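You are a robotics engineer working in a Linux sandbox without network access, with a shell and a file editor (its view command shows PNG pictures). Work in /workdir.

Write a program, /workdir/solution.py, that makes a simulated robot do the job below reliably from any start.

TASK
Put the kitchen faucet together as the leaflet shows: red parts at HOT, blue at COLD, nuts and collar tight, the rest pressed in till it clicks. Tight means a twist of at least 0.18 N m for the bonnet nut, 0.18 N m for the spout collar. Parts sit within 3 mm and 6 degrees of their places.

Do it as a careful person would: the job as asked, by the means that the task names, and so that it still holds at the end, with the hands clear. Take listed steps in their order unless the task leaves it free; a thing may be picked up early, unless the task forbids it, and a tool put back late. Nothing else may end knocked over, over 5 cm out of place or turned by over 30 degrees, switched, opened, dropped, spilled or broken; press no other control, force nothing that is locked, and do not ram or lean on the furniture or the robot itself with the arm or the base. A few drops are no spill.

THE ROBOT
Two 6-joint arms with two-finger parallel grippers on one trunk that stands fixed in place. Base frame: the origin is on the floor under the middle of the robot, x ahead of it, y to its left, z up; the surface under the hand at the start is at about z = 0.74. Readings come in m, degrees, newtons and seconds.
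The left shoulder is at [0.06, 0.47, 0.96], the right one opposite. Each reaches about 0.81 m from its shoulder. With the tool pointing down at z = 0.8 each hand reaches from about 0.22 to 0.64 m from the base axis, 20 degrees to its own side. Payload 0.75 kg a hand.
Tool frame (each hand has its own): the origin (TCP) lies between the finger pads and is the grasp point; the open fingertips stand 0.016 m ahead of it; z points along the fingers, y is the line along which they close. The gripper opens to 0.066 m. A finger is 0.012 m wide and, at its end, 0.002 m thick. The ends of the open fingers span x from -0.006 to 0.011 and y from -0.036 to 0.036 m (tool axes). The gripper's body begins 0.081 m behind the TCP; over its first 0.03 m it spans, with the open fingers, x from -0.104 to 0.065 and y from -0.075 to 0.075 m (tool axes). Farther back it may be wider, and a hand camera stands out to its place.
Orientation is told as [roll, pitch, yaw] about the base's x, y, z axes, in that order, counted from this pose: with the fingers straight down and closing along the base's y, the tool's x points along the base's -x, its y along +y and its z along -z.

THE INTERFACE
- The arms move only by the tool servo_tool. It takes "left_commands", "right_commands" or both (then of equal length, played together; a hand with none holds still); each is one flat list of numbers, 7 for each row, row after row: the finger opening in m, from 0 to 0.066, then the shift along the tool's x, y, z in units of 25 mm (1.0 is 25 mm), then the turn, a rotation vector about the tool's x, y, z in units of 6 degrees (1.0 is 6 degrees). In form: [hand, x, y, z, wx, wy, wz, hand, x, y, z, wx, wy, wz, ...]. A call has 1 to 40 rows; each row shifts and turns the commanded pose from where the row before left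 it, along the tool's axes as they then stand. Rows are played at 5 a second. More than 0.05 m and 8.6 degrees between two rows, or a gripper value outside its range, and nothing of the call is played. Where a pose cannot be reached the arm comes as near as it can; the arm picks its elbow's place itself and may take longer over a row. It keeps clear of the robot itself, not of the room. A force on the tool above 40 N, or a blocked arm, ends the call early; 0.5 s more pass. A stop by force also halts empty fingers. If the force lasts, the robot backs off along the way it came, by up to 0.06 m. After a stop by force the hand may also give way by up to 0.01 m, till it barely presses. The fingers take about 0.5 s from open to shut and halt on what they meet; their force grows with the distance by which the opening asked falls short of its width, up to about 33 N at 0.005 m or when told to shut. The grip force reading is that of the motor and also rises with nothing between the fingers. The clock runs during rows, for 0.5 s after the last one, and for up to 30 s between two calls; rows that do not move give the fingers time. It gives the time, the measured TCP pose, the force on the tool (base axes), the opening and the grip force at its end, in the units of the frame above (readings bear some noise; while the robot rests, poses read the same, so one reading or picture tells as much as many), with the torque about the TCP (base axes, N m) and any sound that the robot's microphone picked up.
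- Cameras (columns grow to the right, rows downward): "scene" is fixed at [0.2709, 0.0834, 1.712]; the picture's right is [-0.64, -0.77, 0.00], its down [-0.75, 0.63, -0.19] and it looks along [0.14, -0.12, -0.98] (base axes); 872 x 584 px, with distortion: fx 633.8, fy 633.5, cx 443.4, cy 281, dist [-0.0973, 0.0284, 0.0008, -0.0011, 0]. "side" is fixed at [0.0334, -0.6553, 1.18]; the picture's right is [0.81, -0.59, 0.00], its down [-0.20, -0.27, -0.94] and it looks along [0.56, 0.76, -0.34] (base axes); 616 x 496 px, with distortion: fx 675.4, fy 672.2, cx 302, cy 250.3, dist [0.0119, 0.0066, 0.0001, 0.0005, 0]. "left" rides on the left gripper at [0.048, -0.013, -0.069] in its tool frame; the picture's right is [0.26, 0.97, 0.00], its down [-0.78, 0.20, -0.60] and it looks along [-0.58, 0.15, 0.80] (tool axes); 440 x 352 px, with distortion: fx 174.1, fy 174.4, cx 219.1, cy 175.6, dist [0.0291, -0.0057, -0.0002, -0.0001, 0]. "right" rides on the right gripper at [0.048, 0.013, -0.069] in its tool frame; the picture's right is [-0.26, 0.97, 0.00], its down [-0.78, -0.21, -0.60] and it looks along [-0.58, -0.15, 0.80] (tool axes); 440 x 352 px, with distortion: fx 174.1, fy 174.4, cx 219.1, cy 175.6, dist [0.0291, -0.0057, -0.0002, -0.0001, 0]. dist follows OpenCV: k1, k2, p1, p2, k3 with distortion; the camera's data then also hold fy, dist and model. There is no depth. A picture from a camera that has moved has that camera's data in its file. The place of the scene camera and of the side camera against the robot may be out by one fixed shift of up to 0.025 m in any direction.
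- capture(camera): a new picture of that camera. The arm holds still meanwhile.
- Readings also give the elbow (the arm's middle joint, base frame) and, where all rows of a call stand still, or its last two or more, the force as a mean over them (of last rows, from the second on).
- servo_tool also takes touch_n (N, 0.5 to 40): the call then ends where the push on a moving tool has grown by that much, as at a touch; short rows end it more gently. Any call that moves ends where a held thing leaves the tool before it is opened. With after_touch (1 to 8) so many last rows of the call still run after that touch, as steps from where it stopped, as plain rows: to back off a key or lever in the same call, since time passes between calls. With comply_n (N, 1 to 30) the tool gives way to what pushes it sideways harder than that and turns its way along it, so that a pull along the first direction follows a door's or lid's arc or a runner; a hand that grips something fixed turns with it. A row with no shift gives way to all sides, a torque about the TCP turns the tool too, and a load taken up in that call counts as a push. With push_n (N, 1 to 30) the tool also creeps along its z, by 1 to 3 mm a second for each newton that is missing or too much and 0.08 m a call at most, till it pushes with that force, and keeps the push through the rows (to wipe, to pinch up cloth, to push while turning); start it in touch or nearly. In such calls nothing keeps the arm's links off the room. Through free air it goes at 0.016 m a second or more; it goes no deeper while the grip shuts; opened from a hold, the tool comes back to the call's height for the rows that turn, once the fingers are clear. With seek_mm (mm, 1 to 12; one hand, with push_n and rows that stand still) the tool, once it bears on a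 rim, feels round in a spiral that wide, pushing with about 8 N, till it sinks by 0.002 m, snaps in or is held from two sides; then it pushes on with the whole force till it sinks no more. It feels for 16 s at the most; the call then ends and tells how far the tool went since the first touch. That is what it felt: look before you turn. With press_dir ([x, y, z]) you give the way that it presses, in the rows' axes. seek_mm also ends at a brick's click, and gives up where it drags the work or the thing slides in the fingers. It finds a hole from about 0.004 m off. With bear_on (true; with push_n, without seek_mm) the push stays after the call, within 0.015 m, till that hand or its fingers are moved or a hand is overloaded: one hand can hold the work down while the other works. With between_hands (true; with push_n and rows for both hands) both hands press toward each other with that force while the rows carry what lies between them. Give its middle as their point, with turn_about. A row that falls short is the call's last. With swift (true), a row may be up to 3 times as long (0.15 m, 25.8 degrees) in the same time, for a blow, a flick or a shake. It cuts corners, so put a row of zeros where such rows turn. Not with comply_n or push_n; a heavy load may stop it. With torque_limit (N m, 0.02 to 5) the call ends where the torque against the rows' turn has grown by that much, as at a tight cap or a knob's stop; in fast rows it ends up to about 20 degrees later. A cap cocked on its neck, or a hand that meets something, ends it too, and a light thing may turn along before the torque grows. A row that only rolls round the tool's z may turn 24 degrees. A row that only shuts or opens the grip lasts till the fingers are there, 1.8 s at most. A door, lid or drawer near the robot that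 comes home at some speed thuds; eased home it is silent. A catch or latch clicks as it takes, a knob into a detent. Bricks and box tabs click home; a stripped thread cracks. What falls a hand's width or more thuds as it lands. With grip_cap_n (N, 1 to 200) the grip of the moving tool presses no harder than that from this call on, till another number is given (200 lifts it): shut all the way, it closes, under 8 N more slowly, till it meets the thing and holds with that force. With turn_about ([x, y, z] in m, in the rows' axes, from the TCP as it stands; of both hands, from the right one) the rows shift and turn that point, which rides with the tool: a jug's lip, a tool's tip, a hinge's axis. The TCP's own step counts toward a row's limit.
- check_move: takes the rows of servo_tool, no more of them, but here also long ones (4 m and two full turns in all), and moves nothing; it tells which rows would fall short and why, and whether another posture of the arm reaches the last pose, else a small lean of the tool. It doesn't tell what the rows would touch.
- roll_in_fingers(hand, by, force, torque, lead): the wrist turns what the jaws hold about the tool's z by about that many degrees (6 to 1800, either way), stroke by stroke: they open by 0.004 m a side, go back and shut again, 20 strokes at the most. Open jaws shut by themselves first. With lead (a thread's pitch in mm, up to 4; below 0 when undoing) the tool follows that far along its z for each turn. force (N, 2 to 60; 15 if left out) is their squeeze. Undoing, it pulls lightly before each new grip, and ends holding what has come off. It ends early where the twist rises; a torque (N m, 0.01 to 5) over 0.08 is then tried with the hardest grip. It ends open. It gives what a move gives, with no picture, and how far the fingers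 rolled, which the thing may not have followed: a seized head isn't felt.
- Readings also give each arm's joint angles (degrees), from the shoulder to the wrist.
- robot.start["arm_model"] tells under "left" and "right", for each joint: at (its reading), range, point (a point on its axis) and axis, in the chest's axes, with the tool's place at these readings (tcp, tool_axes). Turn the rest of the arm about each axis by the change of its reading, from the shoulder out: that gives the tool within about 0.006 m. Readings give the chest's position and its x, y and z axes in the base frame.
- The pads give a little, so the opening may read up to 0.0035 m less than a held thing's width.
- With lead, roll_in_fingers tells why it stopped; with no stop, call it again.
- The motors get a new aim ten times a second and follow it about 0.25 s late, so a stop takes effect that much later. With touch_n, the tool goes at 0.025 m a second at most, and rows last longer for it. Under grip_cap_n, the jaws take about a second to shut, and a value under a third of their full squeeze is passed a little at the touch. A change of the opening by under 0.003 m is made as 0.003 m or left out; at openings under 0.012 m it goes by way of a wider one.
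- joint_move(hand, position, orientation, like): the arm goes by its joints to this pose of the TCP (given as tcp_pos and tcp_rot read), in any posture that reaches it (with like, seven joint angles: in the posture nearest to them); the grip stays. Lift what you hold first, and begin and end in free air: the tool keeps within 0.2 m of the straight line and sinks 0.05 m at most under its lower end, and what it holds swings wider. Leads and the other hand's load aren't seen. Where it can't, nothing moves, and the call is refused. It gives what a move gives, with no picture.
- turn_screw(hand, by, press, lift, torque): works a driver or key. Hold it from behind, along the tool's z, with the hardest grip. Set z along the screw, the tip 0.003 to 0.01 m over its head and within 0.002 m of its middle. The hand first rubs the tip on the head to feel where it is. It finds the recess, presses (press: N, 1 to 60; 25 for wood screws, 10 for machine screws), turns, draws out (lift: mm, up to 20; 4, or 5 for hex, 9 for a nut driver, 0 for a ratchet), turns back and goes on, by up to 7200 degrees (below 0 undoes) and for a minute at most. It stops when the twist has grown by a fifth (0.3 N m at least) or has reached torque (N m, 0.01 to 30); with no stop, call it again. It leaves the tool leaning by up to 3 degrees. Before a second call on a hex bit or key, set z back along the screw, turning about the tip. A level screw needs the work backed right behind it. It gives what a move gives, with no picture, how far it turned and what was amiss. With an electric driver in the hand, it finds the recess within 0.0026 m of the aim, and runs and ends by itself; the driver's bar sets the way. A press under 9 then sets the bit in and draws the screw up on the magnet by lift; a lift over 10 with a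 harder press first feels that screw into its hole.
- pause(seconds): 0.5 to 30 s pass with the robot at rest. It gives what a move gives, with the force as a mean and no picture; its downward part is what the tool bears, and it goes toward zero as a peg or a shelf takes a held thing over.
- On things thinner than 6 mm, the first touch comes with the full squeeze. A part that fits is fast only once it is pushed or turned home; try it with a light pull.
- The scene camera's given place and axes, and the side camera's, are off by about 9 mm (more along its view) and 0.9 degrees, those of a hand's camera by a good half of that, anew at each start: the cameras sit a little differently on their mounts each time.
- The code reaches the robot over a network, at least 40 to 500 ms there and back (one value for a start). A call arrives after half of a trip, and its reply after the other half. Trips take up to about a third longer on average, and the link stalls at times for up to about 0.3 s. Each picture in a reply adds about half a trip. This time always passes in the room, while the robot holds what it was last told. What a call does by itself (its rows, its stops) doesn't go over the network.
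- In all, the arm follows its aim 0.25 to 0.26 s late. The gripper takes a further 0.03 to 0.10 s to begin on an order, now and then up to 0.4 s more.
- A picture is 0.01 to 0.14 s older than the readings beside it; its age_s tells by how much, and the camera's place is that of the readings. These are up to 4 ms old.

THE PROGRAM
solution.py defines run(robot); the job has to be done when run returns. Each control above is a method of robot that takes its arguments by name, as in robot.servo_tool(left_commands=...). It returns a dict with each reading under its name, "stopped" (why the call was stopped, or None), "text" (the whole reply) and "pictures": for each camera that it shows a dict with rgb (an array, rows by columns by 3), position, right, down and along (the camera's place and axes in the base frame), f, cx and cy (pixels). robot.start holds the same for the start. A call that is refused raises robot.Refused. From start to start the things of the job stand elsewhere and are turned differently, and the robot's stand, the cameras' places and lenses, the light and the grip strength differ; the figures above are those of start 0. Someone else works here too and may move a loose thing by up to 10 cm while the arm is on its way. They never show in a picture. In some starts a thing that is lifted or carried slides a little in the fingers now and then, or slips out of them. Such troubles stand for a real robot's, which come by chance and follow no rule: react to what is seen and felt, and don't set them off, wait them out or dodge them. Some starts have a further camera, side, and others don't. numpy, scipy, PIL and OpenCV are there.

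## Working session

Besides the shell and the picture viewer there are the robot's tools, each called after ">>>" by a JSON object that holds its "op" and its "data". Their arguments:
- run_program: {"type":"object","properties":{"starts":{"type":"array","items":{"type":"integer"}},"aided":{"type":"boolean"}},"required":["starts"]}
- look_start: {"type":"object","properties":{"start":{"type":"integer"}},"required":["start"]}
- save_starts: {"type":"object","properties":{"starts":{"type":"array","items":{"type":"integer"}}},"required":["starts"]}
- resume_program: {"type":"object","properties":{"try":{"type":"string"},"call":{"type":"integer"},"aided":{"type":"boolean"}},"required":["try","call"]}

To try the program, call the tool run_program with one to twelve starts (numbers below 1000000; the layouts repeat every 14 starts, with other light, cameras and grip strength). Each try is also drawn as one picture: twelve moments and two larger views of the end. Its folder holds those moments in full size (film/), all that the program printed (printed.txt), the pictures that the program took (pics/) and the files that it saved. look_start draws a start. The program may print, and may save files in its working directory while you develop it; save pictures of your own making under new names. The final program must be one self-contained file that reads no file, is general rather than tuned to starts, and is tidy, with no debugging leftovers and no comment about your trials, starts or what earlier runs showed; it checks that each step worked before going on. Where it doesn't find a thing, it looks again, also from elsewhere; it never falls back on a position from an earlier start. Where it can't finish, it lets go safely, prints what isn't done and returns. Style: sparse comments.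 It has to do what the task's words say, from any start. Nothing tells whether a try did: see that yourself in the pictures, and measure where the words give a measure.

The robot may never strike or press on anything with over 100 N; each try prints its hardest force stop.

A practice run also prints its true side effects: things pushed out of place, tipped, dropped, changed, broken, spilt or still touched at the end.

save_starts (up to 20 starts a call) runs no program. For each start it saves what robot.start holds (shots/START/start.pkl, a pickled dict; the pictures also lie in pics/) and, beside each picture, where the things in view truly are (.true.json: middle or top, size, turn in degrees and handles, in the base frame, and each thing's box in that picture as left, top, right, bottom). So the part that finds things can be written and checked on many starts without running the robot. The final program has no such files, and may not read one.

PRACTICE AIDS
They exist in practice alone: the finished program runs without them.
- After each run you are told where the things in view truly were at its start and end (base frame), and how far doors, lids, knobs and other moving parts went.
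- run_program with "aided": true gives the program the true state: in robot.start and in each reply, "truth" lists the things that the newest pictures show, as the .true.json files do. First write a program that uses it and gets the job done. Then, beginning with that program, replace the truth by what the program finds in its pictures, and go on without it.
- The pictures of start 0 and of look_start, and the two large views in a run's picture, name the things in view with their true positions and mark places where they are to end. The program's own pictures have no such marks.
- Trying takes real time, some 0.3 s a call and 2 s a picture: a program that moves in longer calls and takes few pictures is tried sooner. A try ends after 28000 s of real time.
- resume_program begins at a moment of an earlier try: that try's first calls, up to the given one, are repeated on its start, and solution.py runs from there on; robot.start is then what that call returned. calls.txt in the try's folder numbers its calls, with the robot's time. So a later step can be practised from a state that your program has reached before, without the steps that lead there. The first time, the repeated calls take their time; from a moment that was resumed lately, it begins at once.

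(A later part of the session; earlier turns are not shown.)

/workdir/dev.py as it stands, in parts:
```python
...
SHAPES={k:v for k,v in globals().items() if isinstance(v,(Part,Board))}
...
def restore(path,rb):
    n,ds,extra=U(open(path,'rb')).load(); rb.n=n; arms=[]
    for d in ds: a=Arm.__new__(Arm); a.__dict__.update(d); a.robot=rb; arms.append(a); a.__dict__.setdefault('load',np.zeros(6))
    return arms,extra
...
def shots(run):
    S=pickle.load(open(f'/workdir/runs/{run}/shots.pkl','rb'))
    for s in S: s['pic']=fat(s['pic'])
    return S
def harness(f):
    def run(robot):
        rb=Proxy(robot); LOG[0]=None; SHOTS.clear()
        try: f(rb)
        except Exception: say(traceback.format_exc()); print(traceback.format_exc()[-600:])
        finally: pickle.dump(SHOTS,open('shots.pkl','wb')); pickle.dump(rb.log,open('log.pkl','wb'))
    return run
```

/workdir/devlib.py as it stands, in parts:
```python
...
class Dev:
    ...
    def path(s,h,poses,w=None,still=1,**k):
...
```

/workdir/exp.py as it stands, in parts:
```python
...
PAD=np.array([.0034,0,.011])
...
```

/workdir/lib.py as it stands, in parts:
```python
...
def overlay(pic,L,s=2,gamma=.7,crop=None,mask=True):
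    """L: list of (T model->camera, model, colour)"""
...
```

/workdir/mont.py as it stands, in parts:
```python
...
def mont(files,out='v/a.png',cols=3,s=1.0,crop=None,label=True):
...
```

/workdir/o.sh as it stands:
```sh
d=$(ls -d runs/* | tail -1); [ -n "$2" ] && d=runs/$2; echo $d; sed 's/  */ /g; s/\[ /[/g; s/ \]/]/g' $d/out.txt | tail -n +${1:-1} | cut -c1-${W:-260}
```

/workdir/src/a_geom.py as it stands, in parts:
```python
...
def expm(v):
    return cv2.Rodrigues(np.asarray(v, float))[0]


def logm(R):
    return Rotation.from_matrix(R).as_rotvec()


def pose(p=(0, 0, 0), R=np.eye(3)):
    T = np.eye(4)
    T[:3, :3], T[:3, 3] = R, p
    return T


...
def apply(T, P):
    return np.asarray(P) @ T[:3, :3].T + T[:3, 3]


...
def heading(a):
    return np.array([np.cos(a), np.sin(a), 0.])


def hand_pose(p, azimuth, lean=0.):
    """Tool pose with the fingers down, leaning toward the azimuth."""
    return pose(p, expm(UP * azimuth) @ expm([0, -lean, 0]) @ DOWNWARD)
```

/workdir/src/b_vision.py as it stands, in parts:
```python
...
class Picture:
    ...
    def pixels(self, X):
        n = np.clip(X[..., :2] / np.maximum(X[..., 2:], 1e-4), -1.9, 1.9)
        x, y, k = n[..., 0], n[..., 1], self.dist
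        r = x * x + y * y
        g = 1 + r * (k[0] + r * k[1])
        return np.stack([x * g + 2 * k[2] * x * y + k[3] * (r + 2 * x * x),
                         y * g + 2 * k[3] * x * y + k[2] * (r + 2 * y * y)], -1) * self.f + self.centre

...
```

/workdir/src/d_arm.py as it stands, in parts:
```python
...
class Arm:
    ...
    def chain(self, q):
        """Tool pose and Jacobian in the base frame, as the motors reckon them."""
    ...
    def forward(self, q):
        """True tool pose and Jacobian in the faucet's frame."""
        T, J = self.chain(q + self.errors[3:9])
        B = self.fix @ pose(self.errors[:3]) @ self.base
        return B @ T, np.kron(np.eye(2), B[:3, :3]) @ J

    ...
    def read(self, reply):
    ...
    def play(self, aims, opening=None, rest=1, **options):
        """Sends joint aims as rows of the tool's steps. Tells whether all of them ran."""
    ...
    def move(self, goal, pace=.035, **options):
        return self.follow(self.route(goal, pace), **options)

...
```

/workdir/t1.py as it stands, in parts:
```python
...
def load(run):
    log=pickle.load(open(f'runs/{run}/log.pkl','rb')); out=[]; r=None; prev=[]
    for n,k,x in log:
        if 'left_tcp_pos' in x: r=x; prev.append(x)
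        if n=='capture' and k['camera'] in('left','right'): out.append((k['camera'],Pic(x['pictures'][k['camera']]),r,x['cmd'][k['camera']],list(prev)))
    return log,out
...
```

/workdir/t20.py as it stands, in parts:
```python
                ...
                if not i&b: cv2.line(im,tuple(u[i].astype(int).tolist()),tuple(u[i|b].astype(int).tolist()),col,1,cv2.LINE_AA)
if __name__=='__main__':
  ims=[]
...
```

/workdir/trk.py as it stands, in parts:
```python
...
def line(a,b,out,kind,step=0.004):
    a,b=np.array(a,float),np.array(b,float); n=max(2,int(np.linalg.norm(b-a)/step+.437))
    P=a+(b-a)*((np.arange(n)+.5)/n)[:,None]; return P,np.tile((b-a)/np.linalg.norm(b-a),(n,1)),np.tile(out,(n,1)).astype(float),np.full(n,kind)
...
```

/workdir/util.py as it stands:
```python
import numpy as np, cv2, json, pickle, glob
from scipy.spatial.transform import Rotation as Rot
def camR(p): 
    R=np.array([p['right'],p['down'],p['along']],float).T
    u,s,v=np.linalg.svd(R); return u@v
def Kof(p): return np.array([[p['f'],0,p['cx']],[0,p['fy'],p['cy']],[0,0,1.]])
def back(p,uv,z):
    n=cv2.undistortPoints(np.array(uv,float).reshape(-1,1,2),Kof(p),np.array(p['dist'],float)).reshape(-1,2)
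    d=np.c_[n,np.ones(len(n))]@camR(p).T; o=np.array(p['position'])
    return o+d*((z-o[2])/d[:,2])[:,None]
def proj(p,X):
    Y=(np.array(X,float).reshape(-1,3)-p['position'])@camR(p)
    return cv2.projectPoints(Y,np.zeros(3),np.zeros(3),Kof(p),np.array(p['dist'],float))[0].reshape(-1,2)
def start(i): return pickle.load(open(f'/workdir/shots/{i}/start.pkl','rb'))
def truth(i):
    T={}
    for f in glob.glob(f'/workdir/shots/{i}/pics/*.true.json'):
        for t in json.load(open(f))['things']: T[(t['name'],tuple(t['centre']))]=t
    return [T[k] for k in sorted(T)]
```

```bash
cd /workdir && rm -f v/*.png; cat > sh.py <<'EOF'
from exp import *
def view(s,k=3,half=65,mask=False,dots=True):
    pic=s['pic']; part={v.name:v for v in SHAPES.values()}.get(s.get('part')); L=[]; X=apply(inv(s['eye']),[.01,0,.025])
    if part and 'held' in s: L=[(inv(s['eye'])@s['held'],part,(0,255,0))]
    elif part and 'T' in s: L=[(inv(pic.T)@s['T'],part,(0,255,0))]
    if L: X=apply(L[0][0],UP*min(part.height*.6,.06))
    c=np.clip(pic.pixels(X).astype(int),half,[440-half,352-half]); im=overlay(pic,L if dots else [],k,.65,(c[0]-half,c[1]-half,c[0]+half,c[1]+half),mask=mask).copy(); cv2.putText(im,s['tag'],(3,14),0,.5,(0,255,255),1); return im
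if __name__=='__main__':
    S=shots(sys.argv[1]); idx=eval(sys.argv[2]) if len(sys.argv)>2 else range(len(S)); print([(i,s['tag']) for i,s in enumerate(S)][:60] if len(sys.argv)<4 else '')
    mont([view(S[i],*eval(sys.argv[3]) if len(sys.argv)>3 else ()) for i in idx],cols=5)
EOF
python3 sh.py 013_start0 "range(10)"
```

```text
[(0, 'locate'), (1, 'locate'), (2, 'locate'), (3, 'held'), (4, 'held'), (5, 'hover'), (6, 'held'), (7, 'hover'), (8, 'held'), (9, 'after'), (10, 'locate'), (11, 'locate'), (12, 'locate'), (13, 'held'), (14, 'held'), (15, 'hover'), (16, 'held'), (17, 'hover'), (18, 'held'), (19, 'after')]
```

View /workdir/v/a.png

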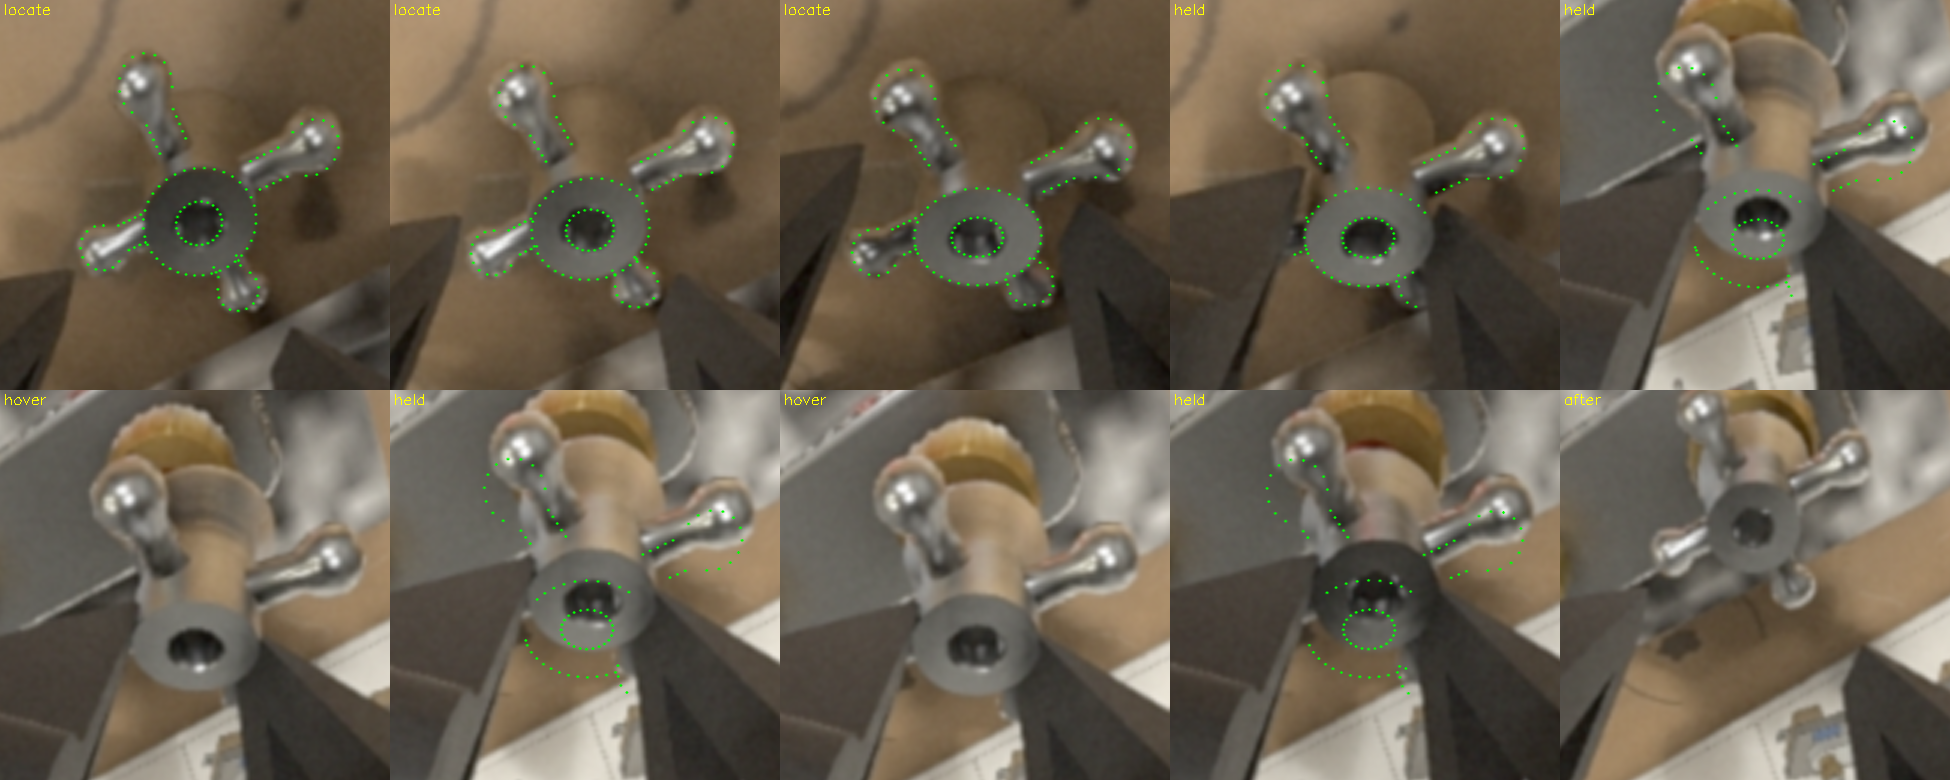

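```bash
cd /workdir && cat > lg.py <<'EOF'
from exp import *
run,ck,side,n0,n1=sys.argv[1:6]
arms,_=restore(f'runs/{run}/ck_{ck}.pkl',type('o',(),{})()); a=arms[side=='r']
for n,name,k,r in pickle.load(open(f'runs/{run}/log.pkl','rb')):
    if int(n0)<=n<=int(n1) and name!='capture':
        q0=a.q; a.read(r); c=np.array(k.get(a.side+'_commands',[0]*7)).reshape(-1,7)
        print(n,len(c),'p',(apply(a.tool,PAD)*1000).round(1),'dq',np.degrees(a.q-q0).round(2),'cmd',(c[:,1:4].sum(0)*25).round(1),(c[:,4:].sum(0)*6).round(1),'F',a.force.round(0))
EOF
python3 lg.py 013_start0 handle l 196 208; python3 lg.py 013_start0 bushing r 236 257
```

```text
196 4 p [ -3.5 104.6 886.9] dq [-13.6   -8.8   -5.45   3.27  13.72 -18.8 ] cmd [-13.3   5.2 -67.5] [-0.5 -0.5 -1.8] F [-0.  0. -5.]
197 15 p [-90.   -4.9 795.7] dq [ 14.65   8.86   1.28  -3.17 -12.51  19.19] cmd [ -26.3 -147.8  109.4] [ 0.8 -0.8 -3.2] F [-9. 13.  1.]
199 4 p [-94.7  -1.8 783.4] dq [ 0.02 -0.28  3.06  0.6  -2.85 -2.29] cmd [ 5.5  3.5 -1. ] [ 0.3 -1.3  2. ] F [  9. -15.  -4.]
201 5 p [-92.5  -0.5 778.1] dq [-0.07  0.    1.15 -0.62 -1.8   1.4 ] cmd [11.2  2.1 23. ] [-0.6  1.3 -1.8] F [ 3. -5.  6.]
202 2 p [-92.9  -0.2 776.8] dq [ 0.04 -0.01  0.3  -0.1  -0.32  0.5 ] cmd [4.8 0.2 7.1] [ 0.1  0.9 -0. ] F [-2.  1.  7.]
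203 2 p [-94.1   0.2 774.6] dq [ 0.06  0.17  0.1   0.05 -0.    0.01] cmd [3.8 0.4 5.1] [ 0.   0.7 -0.1] F [ 0. -2. 11.]
204 2 p [-99.5   4.8 763.8] dq [ 0.14  0.6   0.87  0.06 -0.02 -0.  ] cmd [2.6 1.3 3.3] [ 0.   0.4 -0.1] F [-7.  6.  6.]
205 2 p [-98.    3.7 767.1] dq [ 0.   -0.07 -0.51 -0.16  0.37  0.09] cmd [-16.5   5.1 -21.7] [-0.3 -3.  -0.4] F [-9.  8. -2.]
207 3 p [-91.    5.4 768.6] dq [-0.64 -0.01 -0.23 -0.04 -0.4  -0.  ] cmd [0. 0. 0.] [0. 0. 0.] F [-4.  4. -0.]
208 10 p [-92.1  16.2 774.3] dq [-0.6  -0.45 -0.56  0.11  3.83 -0.11] cmd [ -7.8   8.8 -34.3] [-0.3 -0.  -0.6] F [  2.  -7. -18.]
236 4 p [ -97.2 -244.   808. ] dq [ 1.5   2.48  0.82 -2.67 -1.5   4.62] cmd [ 1.4  6.3 19.9] [-0.2  0.1 -0.1] F [-5. -4.  4.]
238 6 p [ -86.8 -246.1  792.3] dq [-1.36  3.07 -1.14 -2.65 -1.74  2.07] cmd [ 1.7  0.7 19.9] [ 0.   0.  -0.1] F [-5. -4.  2.]
239 2 p [ -85.9 -245.9  792.4] dq [-0.07  0.01  0.02 -0.38 -0.19  0.63] cmd [ 3.7 -4.9  1.4] [ 0.6  0.4 -0.4] F [1. 1. 1.]
240 2 p [ -85.9 -246.1  792.3] dq [-0.02 -0.02  0.08 -0.13 -0.08 -0.02] cmd [ 1.1 -1.2  0.3] [ 0.1  0.1 -0.1] F [4. 4. 4.]
241 2 p [ -86.  -246.2  792.3] dq [ 0.01 -0.01  0.05 -0.08 -0.02  0.  ] cmd [ 0.9 -1.   0.3] [ 0.1  0.1 -0.1] F [3. 4. 4.]
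242 2 p [ -86.1 -246.4  792.2] dq [ 0.03  0.01  0.07 -0.21  0.01  0.  ] cmd [ 0.8 -0.9  0.2] [ 0.1  0.1 -0.1] F [5. 5. 5.]
244 3 p [ -86.5 -248.   792.3] dq [-0.07 -0.1   0.11  0.21  0.19 -0.21] cmd [0. 0. 0.] [0. 0. 0.] F [2. 3. 5.]
245 10 p [ -89.  -250.6  827.2] dq [-0.   -5.44 -0.01  5.9   3.33 -7.09] cmd [-33.3   1.8 -36. ] [-0.8 -1.   0.9] F [ 1.  1. -7.]
247 28 p [ -2.7  -3.1 874.5] dq [   0.11   21.82  -50.08   53.41   -5.63 -107.08] cmd [-161.8  150.8   39.3] [-31.6  -1.8 -58.2] F [ -9. -10.  -0.]
249 4 p [  0.5  -1.9 865.1] dq [ 0.07  1.13 -0.02 -1.1  -1.58  0.8 ] cmd [ 6.   1.1 10.6] [ 0.3 -0.4  0.1] F [-3. -4.  1.]
250 2 p [  0.2   0.1 865.4] dq [ 0.13  0.12 -0.15  0.08 -0.25 -0.  ] cmd [-7.   1.1 -2.8] [-0.  -0.9 -0.1] F [-8. -8.  1.]
251 2 p [  0.2   1.1 867.4] dq [-0.   -0.14  0.    0.31 -0.17 -0.13] cmd [ -6.   -1.  -10.6] [ 0.1 -0.7  0. ] F [10. 12. -3.]
252 2 p [  0.8   0.4 868. ] dq [ 0.02 -0.08  0.03 -0.53  0.01  0.11] cmd [ 1.5 -3.5 -0. ] [0.2 0.2 0.2] F [ 7.  7. -2.]
253 2 p [  0.5  -0.4 867. ] dq [-0.03 -0.06  0.28 -0.01 -0.12 -0.01] cmd [1.4 0.1 0.5] [-0.   0.2 -0. ] F [10. 11. -3.]
255 2 p [  0.5  -0.3 866.9] dq [ 0.   -0.02  0.1   0.   -0.19  0.01] cmd [0.6 0.1 0.2] [-0.   0.1 -0. ] F [ 9. 11. -1.]
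256 2 p [ -0.1  -0.9 866. ] dq [ 0.01 -0.08  0.3  -0.07 -0.15 -0.  ] cmd [ 0.5  0.  -0.4] [-0.   0.1 -0. ] F [10. 10. -1.]
257 2 p [ -1.   -1.7 865.5] dq [ 0.01  0.02 -0.18 -0.01  0.68  0.01] cmd [-4.3 -0.4 -1.7] [ 0.  -0.6  0. ] F [-2. -2. -4.]
```

```bash
cd /workdir && cat > t25.py <<'EOF'
from exp import *
def trace(run,ck,ckrun,side,n1=1e9):
    arms,_=restore(f'runs/{ckrun}/ck_{ck}.pkl',o:=type('o',(),{})()); a=arms[side=='r']; C=a.chain(a.aim)[0]; aim=a.aim; out=[]
    for n,name,k,r in pickle.load(open(f'runs/{run}/log.pkl','rb')):
        if n<=o.n or n>n1 or name=='capture': continue
        if name=='joint_move' and k['hand']==a.side: break
        if a.side+'_commands' not in k: continue
        if r['stopped']: break
        q0=a.q; a.read(r); aim0=aim
        for row in np.array(k[a.side+'_commands']).reshape(-1,7):
            C=C@pose(row[1:4]*.025,expm(row[4:]*6*DEG))
            for _ in range(5):
                T,J=a.chain(aim); aim=aim+solve(J,np.r_[C[:3,3]-T[:3,3],logm(C[:3,:3]@T[:3,:3].T)])
        T,J=a.chain(a.q); tau=J.T@np.r_[a.base[:3,:3].T@a.force,a.base[:3,:3].T@a.torque]
        out.append((n,a.q,a.q-q0,a.q-aim,tau,aim-aim0))
    return out
if __name__=='__main__':
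  for run,ck,ckrun,side,n1 in(('013_start0','tight','009_start0','l',218),('013_start0','bushing','013_start0','r',258),('012_start0','cal','007_start0','r',99)):
    for n,q,dq,lag,tau,da in trace(run,ck,ckrun,side,n1):
        print(n,'q12',np.degrees(q[1:3]).round(),'|',' | '.join('%6.2f %5.2f %5.2f'%(np.degrees(dq[j]),np.degrees(lag[j]),tau[j]) for j in(0,1,2,3,4)))
EOF
python3 t25.py
```

```text
195 q12 [46. 60.] |   0.02 -0.11 -0.10 |  -0.01  1.10  1.18 |   0.02  1.23  2.04 |   0.02  0.15 -0.20 |   0.29 -0.00  1.24
196 q12 [44. 54.] |   0.03 -0.08  0.01 |  -2.73  2.18  3.02 |  -5.61  1.84  1.75 |  -0.26  0.21 -0.04 |   9.09 -0.29  0.17
197 q12 [52. 55.] |  14.65 -0.46 -0.12 |   8.86  1.34  1.43 |   1.28  0.12  3.93 |  -3.17  0.15 -0.08 | -12.51  0.30  2.90
199 q12 [52. 58.] |   0.02  0.12  1.04 |  -0.28  3.27 -0.45 |   3.06 -1.36 -3.84 |   0.60  0.15  0.29 |  -2.85  1.05 -3.11
201 q12 [52. 60.] |  -0.07  0.19  0.05 |   0.00  1.36 -4.46 |   1.15 -1.35 -3.51 |  -0.62  0.46 -0.16 |  -1.80  1.06 -1.17
202 q12 [52. 60.] |   0.04  0.31  0.78 |  -0.01  0.69 -3.98 |   0.30 -1.25 -1.83 |  -0.10  0.36  0.04 |  -0.32  0.74 -0.03
203 q12 [52. 60.] |   0.06  0.46  0.38 |   0.17  0.41 -6.71 |   0.10 -1.37 -3.93 |   0.05  0.41 -0.24 |  -0.00  0.73 -0.67
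204 q12 [53. 61.] |   0.14  0.75  1.17 |   0.60  0.73 -2.47 |   0.87 -0.65  0.43 |   0.06  0.47  0.16 |  -0.02  0.72  1.21
205 q12 [53. 60.] |   0.00  1.04  1.50 |  -0.07  2.33  3.22 |  -0.51  0.17  4.35 |  -0.16  0.30  0.46 |   0.37  1.08  2.37
207 q12 [53. 60.] |  -0.64  0.39  0.68 |  -0.01  2.32  0.98 |  -0.23 -0.06  1.74 |  -0.04  0.26  0.21 |  -0.40  0.68  1.06
208 q12 [52. 60.] |  -0.60  0.41  1.26 |  -0.45  4.93  9.32 |  -0.56  0.60  3.44 |   0.11  0.37  0.55 |   3.83  0.29 -0.85
210 q12 [41. 55.] | -13.39 -0.26 -0.81 | -11.80  0.45  2.09 |  -4.44  2.05  4.48 |   1.08  0.25 -0.20 |  13.13 -0.52  3.17
212 q12 [42. 56.] |   0.42 -0.54 -0.09 |   1.07  0.67 -2.92 |   0.65  0.69 -2.11 |  -0.02  0.01  0.08 |  -2.34  0.06 -0.50
213 q12 [42. 56.] |   0.00 -0.66 -1.03 |  -0.08  0.59 -5.87 |   0.21  0.55 -5.51 |   0.02  0.03 -0.32 |  -0.37 -0.31 -2.27
214 q12 [41. 56.] |   0.01 -0.76 -0.75 |  -0.09  0.49 -2.66 |   0.19  0.29 -1.52 |  -0.01  0.02 -0.17 |  -0.12 -0.43 -0.29
215 q12 [41. 56.] |   0.01 -0.86 -0.81 |  -0.12  0.38 -6.69 |   0.24  0.17 -6.15 |   0.00  0.03 -0.22 |  -0.24 -0.67 -2.53
216 q12 [41. 57.] |   0.06 -0.91 -1.40 |  -0.16  0.21 -3.36 |   0.40  0.22 -0.94 |  -0.11 -0.09 -0.62 |   0.54 -0.13  0.60
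218 q12 [42. 56.] |   0.01 -1.00 -0.67 |   0.39  0.30 -2.07 |  -0.71  0.66 -0.00 |   0.22  0.13 -0.39 |   0.32  0.18  1.06
247 q12 [43. 66.] |   0.11 -0.23 -0.02 |  21.82  0.31  1.18 | -50.08  1.62  3.56 |  53.41  0.07  0.06 |  -5.63 -0.22  2.17
249 q12 [44. 66.] |   0.07 -0.28 -0.21 |   1.13  0.47 -0.06 |  -0.02  0.79  1.01 |  -1.10 -0.22 -0.08 |  -1.58  0.42  0.82
250 q12 [44. 66.] |   0.13 -0.30 -0.07 |   0.12  0.58  0.70 |  -0.15  1.53  2.88 |   0.08 -0.14  0.06 |  -0.25  0.17  1.92
251 q12 [44. 66.] |  -0.00 -0.31  0.55 |  -0.14  2.00  0.72 |   0.00  0.72 -2.67 |   0.31  0.17  0.10 |  -0.17 -0.00 -1.98
252 q12 [44. 66.] |   0.02  0.03 -0.15 |  -0.08  2.04  0.38 |   0.03  0.48 -1.78 |  -0.53 -0.36 -0.05 |   0.01  0.01 -1.40
253 q12 [44. 66.] |  -0.03  0.00  0.20 |  -0.06  1.98  0.56 |   0.28  0.57 -2.76 |  -0.01 -0.37 -0.06 |  -0.12 -0.11 -1.97
255 q12 [44. 66.] |   0.00  0.00  0.54 |  -0.02  1.96 -0.26 |   0.10  0.59 -3.14 |   0.00 -0.37 -0.00 |  -0.19 -0.30 -2.04
256 q12 [44. 66.] |   0.01  0.01 -0.06 |  -0.08  2.00 -0.30 |   0.30  0.72 -3.07 |  -0.07 -0.44 -0.09 |  -0.15 -0.46 -1.97
257 q12 [44. 66.] |   0.01  0.03 -0.15 |   0.02  2.02  3.00 |  -0.18  1.10  2.46 |  -0.01 -0.45  0.01 |   0.68  0.23  0.89
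258 q12 [44. 66.] |  -0.13  0.13  0.58 |   0.70  0.71  0.00 |  -0.32  0.97  2.32 |   0.98 -0.28  0.15 |  -0.52  0.21  1.66
42 q12 [ -8. 127.] |  -6.76  0.32  0.13 |   6.47  0.21 -1.10 |  10.72  0.04 -1.34 | -16.94  0.28 -0.17 | -31.55  0.21 -0.20
44 q12 [ -2. 127.] | -13.12  0.53  0.19 |   5.81  0.28  0.71 |  -0.63  0.96  2.86 |  14.60 -0.44  0.23 |  -5.00  0.23  1.47
46 q12 [  6. 119.] | -18.42  0.48  0.78 |   8.10  0.24 -0.00 |  -7.79  0.95  1.99 |  31.54 -0.31  0.02 |   2.44  0.05  1.32
48 q12 [26. 98.] |  -7.38  0.41  0.83 |  20.50  0.29  0.51 | -20.67  1.06  2.43 |  18.45 -0.62 -0.49 |  14.81 -0.50  1.31
50 q12 [36. 88.] |   3.12 -0.23  0.87 |   9.65  0.59 -0.19 |  -9.95  0.88  2.36 |   6.07 -0.63 -0.54 |   0.06 -0.15  1.76
52 q12 [42. 82.] |   3.47 -0.25  1.52 |   5.71  0.59  0.08 |  -6.55  0.95  2.60 |   0.93 -0.23 -0.64 |  -1.73  0.29  2.02
54 q12 [19. 90.] |  -0.74  0.31 -0.81 | -22.57  1.56  0.23 |   8.62  0.48 -2.60 | -17.21 -0.02  0.34 |   8.47 -0.52 -2.03
56 q12 [ -4. 107.] |  11.86 -0.40 -0.21 | -23.22  1.14 -0.25 |  16.59  0.24 -2.54 | -31.16  0.06 -0.14 |  -2.06 -0.04 -1.49
58 q12 [14. 80.] |  14.65 -0.34 -0.31 |  18.14  0.63  1.06 | -26.68  0.87  3.52 | -10.06  0.08  0.12 |  14.11  0.09  2.14
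60 q12 [31. 53.] |  16.11 -0.17  0.03 |  16.76  0.44  1.27 | -26.80  1.15  2.90 |   4.00 -0.03  0.10 |  19.09 -0.03  2.13
62 q12 [39. 62.] |   5.66 -0.27 -0.04 |   7.62  0.61 -0.84 |   8.17  0.17  0.15 | -19.50  0.23 -0.01 | -11.01 -0.04  0.59
64 q12 [31. 92.] |   4.56 -0.07  0.69 |  -7.25  1.85  0.16 |  30.51  0.08 -2.73 |  -8.62  0.09 -0.32 | -22.09 -0.08 -1.93
```

```bash
cd /workdir && cat > solution.py <<'EOF'
import sys; sys.path.insert(0,'/workdir')
from exp import *
def main(rb):
    arms,e=restore('/workdir/runs/007_start0/ck_cal.pkl',rb); L,R=arms; a=R
    a.move(hand_pose([-.1,-.1,1.0],45*DEG,25*DEG)); a.move(hand_pose([0,0,.91],45*DEG,30*DEG)); D=[]
    for j in(1,2,4,0):
        for st in [.2]*10+[-.2]*20+[.2]*10:
            a.play([a.aim+np.eye(6)[j]*st*DEG],rest=1); D.append((j,a.aim,a.q,a.force,a.torque,a.reply['right_joint angles']))
    pickle.dump(D,open('steps.pkl','wb'))
run=harness(main)
EOF
cat > plot.py <<'EOF'
import cv2,numpy as np
COL=[(0,0,255),(0,160,0),(255,0,0),(0,160,255),(200,0,200),(120,120,0),(0,0,0)]
def plot(series,W=1600,H=400,step=.5,title='',xs=None):
    im=np.full((H,W,3),255,np.uint8); lo=min(np.nanmin(s) for s in series); hi=max(np.nanmax(s) for s in series); Y=lambda y:int(H-15-(y-lo)/(hi-lo+1e-9)*(H-30))
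    for y in np.arange(np.ceil(lo/step)*step,hi,step): cv2.line(im,(0,Y(y)),(W,Y(y)),(220,220,220)); cv2.putText(im,'%.1f'%y,(0,Y(y)),0,.4,(0,0,0))
    for k,(s,c) in enumerate(zip(series,COL)):
        x=np.arange(len(s)) if xs is None else xs[k]; x0,x1=(0,len(s)) if xs is None else (min(map(np.min,xs)),max(map(np.max,xs)))
        P=[(int(40+(a-x0)/(x1-x0)*(W-50)),Y(y)) for a,y in zip(x,s)]
        if xs is None: cv2.polylines(im,[np.array(P)],False,c,1,cv2.LINE_AA)
        for p in P: cv2.circle(im,p,2,c,-1)
    cv2.putText(im,title,(50,14),0,.5,(0,0,0)); return im
EOF
```

```text
(no output)
```

>>> {"op": "resume_program", "data": {"try": "007_start0", "call": 41, "aided": true}}

```text
start 0: the program ran to its end; ended at 237 s after 162 calls; force stops 0; side effects: none; picture: runs/014_start0/film.png
truly, at the start (base frame, m): red valve cartridge middle [0.429, 0.197, 0.772], turned -62.0 degrees; blue valve cartridge middle [0.478, 0.223, 0.772], turned -62.0 degrees; spout bushing middle [0.423, -0.247, 0.778], turned -91.0 degrees; bonnet nut middle [0.29, 0.197, 0.749], turned -89.0 degrees; bonnet nut middle [0.347, 0.052, 0.749], turned -88.0 degrees; cross handle middle [0.415, 0.003, 0.756], turned -98.0 degrees; cross handle middle [0.362, -0.123, 0.756], turned -56.0 degrees; red index button middle [0.522, 0.247, 0.76], turned -62.0 degrees; blue index button middle [0.562, 0.268, 0.76], turned -62.0 degrees; spout collar middle [0.289, -0.029, 0.752], turned -75.0 degrees; gooseneck spout middle [0.518, -0.215, 0.852], turned -91.0 degrees; cartridge board middle [0.493, 0.232, 0.749], turned -62.0 degrees; spout board middle [0.499, -0.232, 0.762], turned -91.0 degrees
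truly, at the end (base frame, m): red valve cartridge middle [0.429, 0.197, 0.772], turned -62.0 degrees; blue valve cartridge middle [0.478, 0.223, 0.772], turned -62.0 degrees; spout bushing middle [0.423, -0.247, 0.778], turned -91.0 degrees; bonnet nut middle [0.29, 0.197, 0.749], turned -89.0 degrees; bonnet nut middle [0.347, 0.052, 0.749], turned -88.0 degrees; cross handle middle [0.415, 0.003, 0.756], turned -98.0 degrees; cross handle middle [0.362, -0.123, 0.756], turned -56.0 degrees; red index button middle [0.522, 0.247, 0.76], turned -62.0 degrees; blue index button middle [0.562, 0.268, 0.76], turned -62.0 degrees; spout collar middle [0.289, -0.029, 0.752], turned -75.0 degrees; gooseneck spout middle [0.518, -0.215, 0.852], turned -91.0 degrees; spout board middle [0.499, -0.232, 0.762], turned -91.0 degrees; faucet leaflet middle [0.769, 0.073, 0.873], turned -80.0 degrees; cartridge board middle [0.493, 0.232, 0.749], turned -62.0 degrees
```

```bash
cd /workdir && sh o.sh; rm -f v/*.png; python3 -c "
from exp import *; from plot import plot
D=pickle.load(open('runs/014_start0/steps.pkl','rb')); A=np.degrees([d[1] for d in D]); Q=np.degrees([d[2] for d in D])
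mont([plot([A[:,j]-A[0,j],Q[:,j]-A[0,j]],1500,210,title=f'joint {j}: aim red, reading green') for j in(1,2,4,0)],cols=1)"
```

```text
runs/014_start0sed: can't read runs/014_start0/out.txt: No such file or directory
```

View /workdir/v/a.png

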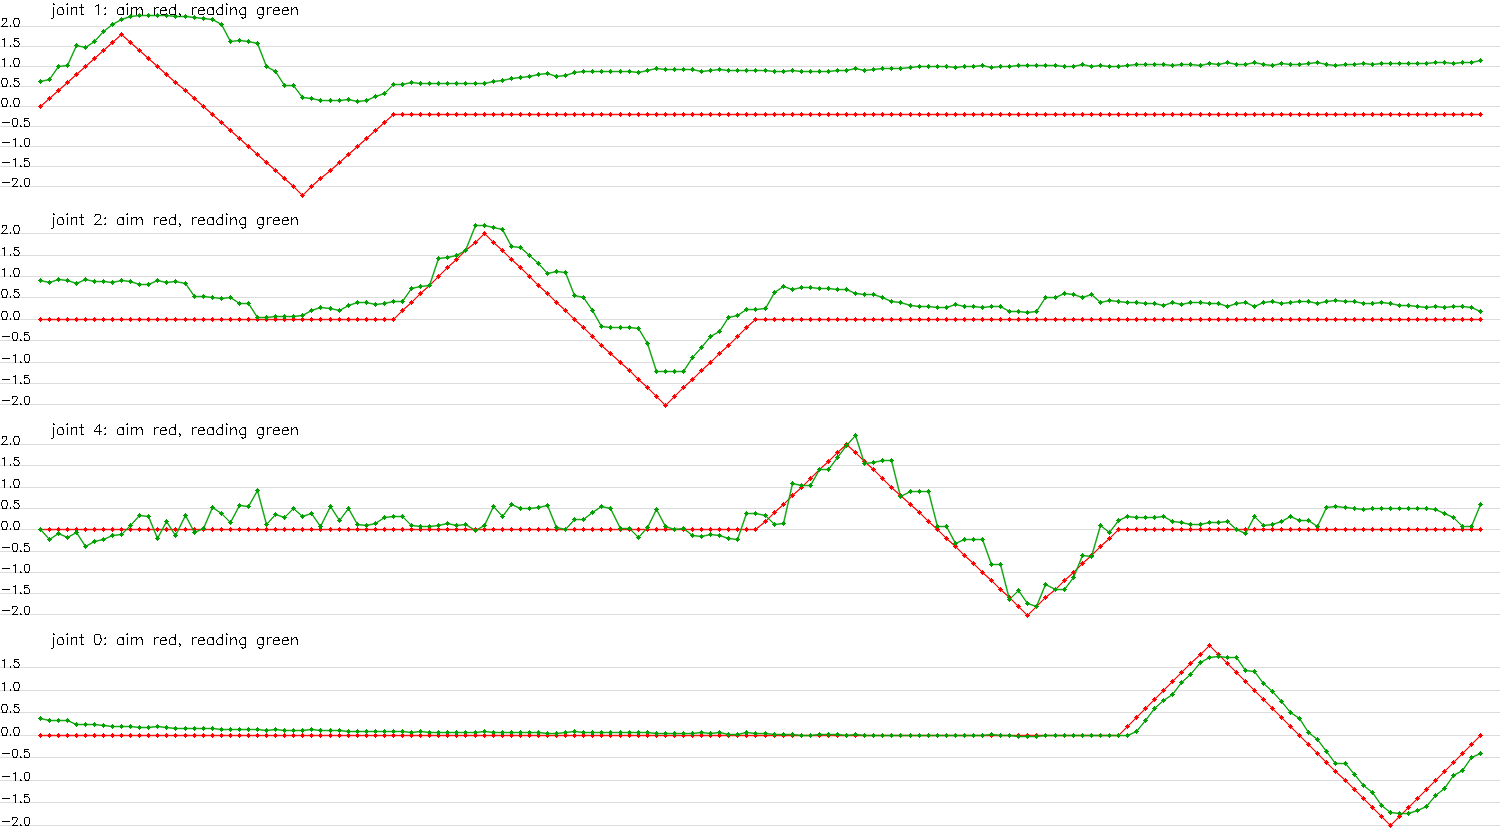

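```bash
cd /workdir && rm -f v/*.png; python3 -c "
from exp import *; from plot import plot
D=pickle.load(open('runs/014_start0/steps.pkl','rb')); A=np.degrees([d[1] for d in D]); Q=np.degrees([d[2] for d in D]); Lg=Q-A; F=np.array([d[3] for d in D]); M=np.array([d[4] for d in D])
X=np.c_[Lg[:,[1,2]],np.ones(len(Q))]; c=np.linalg.lstsq(X,Lg[:,4],rcond=None)[0]; print(c,Lg[:,4].std(),(Lg[:,4]-X@c).std())
R=restore('runs/007_start0/ck_cal.pkl',type('o',(),{})())[0][1]
tau=np.array([R.chain(d[2])[1].T@np.r_[d[3],d[4]] for d in D]); Fr=F@heading(45*DEG); Mp=M@heading(135*DEG)
X=np.c_[Lg[:,[1,2,4]],np.ones(len(Q))]
for nm,y in(('Fr',Fr),('Fz',F[:,2]),('Mp',Mp)): c=np.linalg.lstsq(X,y,rcond=None)[0]; print(nm,c,y.std(),(y-X@c).std())
P=np.array([R.forward(d[2])[0][:3,3]-R.forward(d[1])[0][:3,3] for d in D])*1000
mont([plot([Lg[:,1],Lg[:,2],Lg[:,4]],1500,260,title='lag 1 red 2 green 4 blue'),plot([Fr,F[:,2],Mp*20],1500,260,5,'Fr Fz 20*Mp'),plot([P@heading(45*DEG),P[:,2]],1500,260,2,'tool lag radial, z')],cols=1)"
```

```text
[ 0.11 -0.47  0.28] 0.254391874066799 0.21447399809480405
Fr [  9.17 -12.8  -23.83  -2.17] 7.113287069484984 3.909353247488624
Fz [-2.18 -3.01 -3.06  4.66] 1.4529087204638838 0.7926051361514996
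Mp [ 0.01 -0.05 -0.1   0.06] 0.1144984383830851 0.11257259282214414
```

View /workdir/v/a.png

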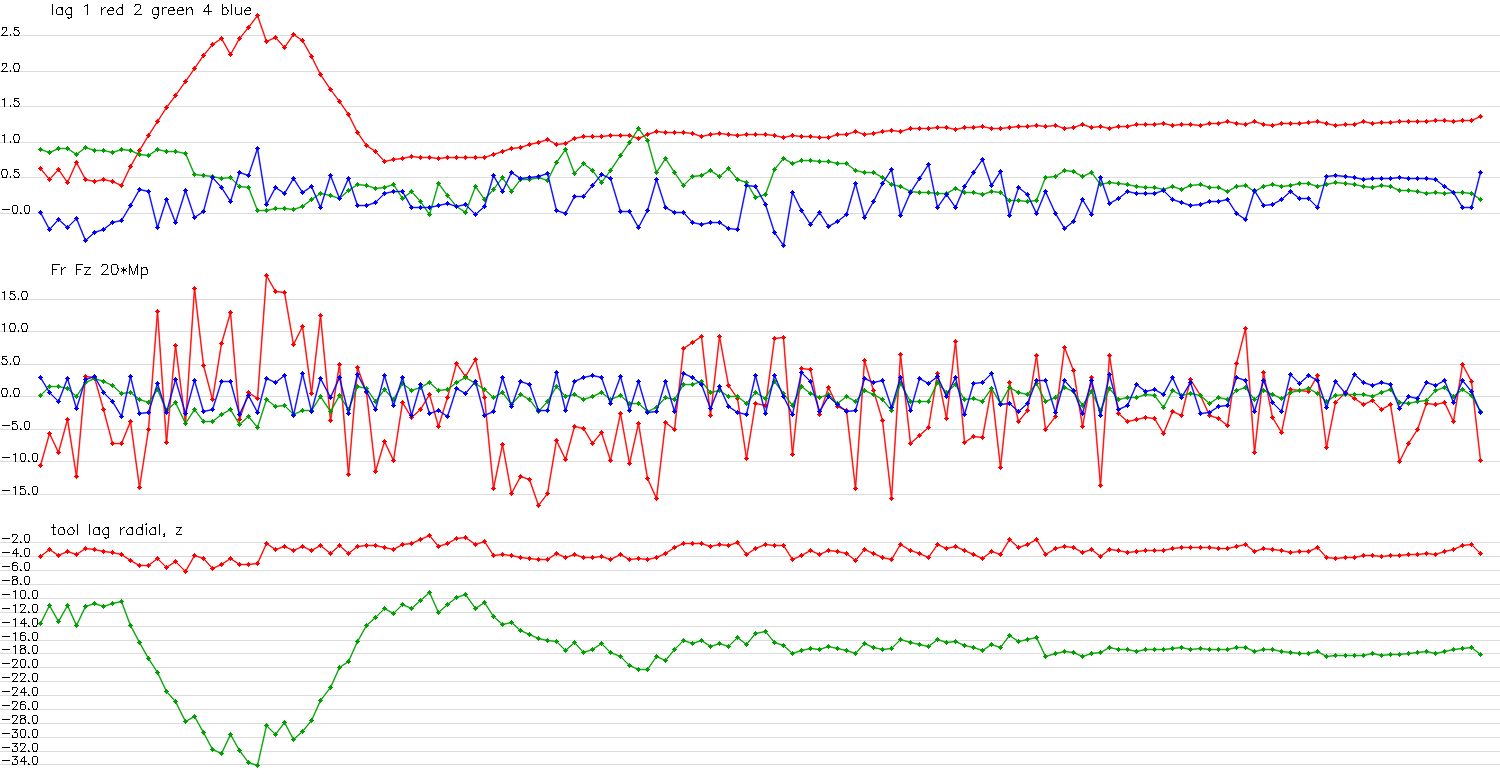

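```bash
cd /workdir && rm -f v/*.png; ls runs/005_start1 | head -12; cat > t26.py <<'EOF'
from exp import *; from plot import plot
import util
def trace(run,start,side,ck=None):
    o=type('o',(),{})(); o.start=util.start(start); o.n=0; a=Arm(o,side); aim=None; out=[]
    if ck: a=restore(ck,o)[0][side=='right']; aim=a.aim; C=a.chain(aim)[0]
    for n,name,k,r in pickle.load(open(f'runs/{run}/log.pkl','rb')):
        if name=='capture': continue
        q0=a.q; a.read(r)
        if name=='joint_move' and k['hand']==a.side: aim=np.radians(k['like'])[JOINTS]; C=a.chain(aim)[0]; continue
        if a.side+'_commands' not in k or aim is None: continue
        if r['stopped']: aim=None; continue
        for row in np.array(k[a.side+'_commands']).reshape(-1,7):
            C=C@pose(row[1:4]*.025,expm(row[4:]*6*DEG))
            for _ in range(4):
                T,J=a.chain(aim); aim=aim+solve(J,np.r_[C[:3,3]-T[:3,3],logm(C[:3,:3]@T[:3,:3].T)])
        T,J=a.chain(a.q); Jw=J[2]-np.cross(J[3:].T,T[:3,2]*.1)[:,2]
        out.append(np.r_[np.degrees(a.q-q0),np.degrees(a.q-aim),-Jw,a.q])
    return np.array(out)
if __name__=='__main__':
  import os; D={}
  for run,st,ck in(('005_start1',1,0),('005_start19',5,0),('005_start23',9,0),('006_start0',0,0),('012_start0',0,'runs/007_start0/ck_cal.pkl')):
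    if not os.path.exists(f'runs/{run}/log.pkl'): print('no',run); continue
    for side in('left','right'):
        d=trace(run,st,side,ck)
        if len(d): D[run,side]=d
  pickle.dump(D,open('fr.pkl','wb')); ims=[]
  for j in range(5):
    Ds=list(D.values()); A=np.concatenate(Ds); g=A[:,12+j] if j else A[:,13]; ser=[];xs=[]
    for s in(1,-1):
        m=s*A[:,j]>(1 if j<3 else 2); X=np.c_[np.ones(len(A)),g]; c=np.linalg.lstsq(X[m],A[m,6+j],rcond=None)[0]; print(j,s,m.sum(),c,(A[m,6+j]-X[m]@c).std().round(2),'per run',[round(float(np.median((d[:,6+j]-c[0]-c[1]*d[:,12+(j or 1)])[s*d[:,j]>1])),2) for d in Ds]); ser.append(A[m,6+j]); xs.append(g[m])
    ims.append(plot(ser,520,330,title=f'{j} {g.min():.2f}..{g.max():.2f}',xs=xs))
  mont(ims,cols=3)
EOF
python3 t26.py
```

```text
calls.txt
film
film.png
log.pkl
pics
printed.txt
solution.pyTraceback (most recent call last):
  File "/workdir/t26.py", line 24, in <module>
    d=trace(run,st,side,ck)
  File "/workdir/t26.py", line 6, in trace
    for n,name,k,r in pickle.load(open(f'runs/{run}/log.pkl','rb')):
        ^^^^^^^^^^
ValueError: not enough values to unpack (expected 4, got 3)
```

View /workdir/v/a.png

```text
The path /workdir/v/a.png does not exist. Please provide a valid path.
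```

```bash
cd /workdir && sed -i "s/    for n,name,k,r in pickle.load(open(f'runs\/{run}\/log.pkl','rb')):/    for *_,name,k,r in pickle.load(open(f'runs\/{run}\/log.pkl','rb')):/" t26.py; python3 t26.py 2>&1 | tail -14 | cut -c1-200
```

```text
Traceback (most recent call last):
  File "/workdir/t26.py", line 24, in <module>
    d=trace(run,st,side,ck)
  File "/workdir/t26.py", line 9, in trace
    if name=='joint_move' and k['hand']==a.side: aim=np.radians(k['like'])[JOINTS]; C=a.chain(aim)[0]; continue
                                                                ~^^^^^^^^
KeyError: 'like'
```

View /workdir/v/a.png

```text
The path /workdir/v/a.png does not exist. Please provide a valid path.
```

```bash
cd /workdir && python3 - <<'EOF'
s=open('t26.py').read()
s=s.replace("aim=np.radians(k['like'])[JOINTS]; C=a.chain(aim)[0]; continue","aim=a.q; C=pose(k['position'],Rotation.from_euler('xyz',k['orientation'],degrees=True).as_matrix()@DOWNWARD); continue")
open('t26.py','w').write(s)
EOF
python3 t26.py 2>&1 | tail -14 | cut -c1-200
```

```text
0 1 94 [ 33.14 -58.21] 9.93 per run [1.59, -4.15, 5.6, -3.9, 9.79, -4.11, -3.51, -6.72, -5.29]
0 -1 78 [-604.95 1174.73] 509.1 per run [45.51, 84.77, 44.48, -24.32, 39.94, 11.38, 13.59, 146.08, 208.34]
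1 1 123 [ 0.11 -1.2 ] 16.11 per run [0.63, 1.07, 1.02, 1.07, 0.74, 0.96, 0.82, 0.91, 0.93]
1 -1 106 [ 3.25 -4.  ] 13.89 per run [-0.26, -0.27, 0.33, 0.5, -0.87, -0.02, 0.51, 0.25, 0.11]
2 1 105 [-274.74  943.66] 342.22 per run [20.02, 63.91, 45.36, 28.2, 43.95, 71.44, 14.76, 42.69, 4.24]
2 -1 105 [-582.04 1908.35] 358.2 per run [1.14, 18.44, 17.71, 16.57, -3.6, 17.33, 31.14, 45.1, 75.13]
3 1 65 [  87.95 4213.54] 517.55 per run [211.74, -12.34, -25.25, -11.67, -11.23, -241.37, -91.08, -117.96, 15.45]
3 -1 78 [   54.9  10575.21] 586.02 per run [-9.71, 120.14, 21.06, -197.21, 170.97, -365.26, -144.56, -199.61, -245.02]
4 1 92 [   67.35 -1258.9 ] 593.03 per run [-53.56, -163.34, -63.26, -70.68, -69.03, -71.16, -62.28, -70.61, -67.12]
4 -1 129 [  6.11 163.74] 28.47 per run [-5.64, -7.8, -5.23, -5.7, -1.02, -5.45, -7.29, -6.99, -6.57]
```

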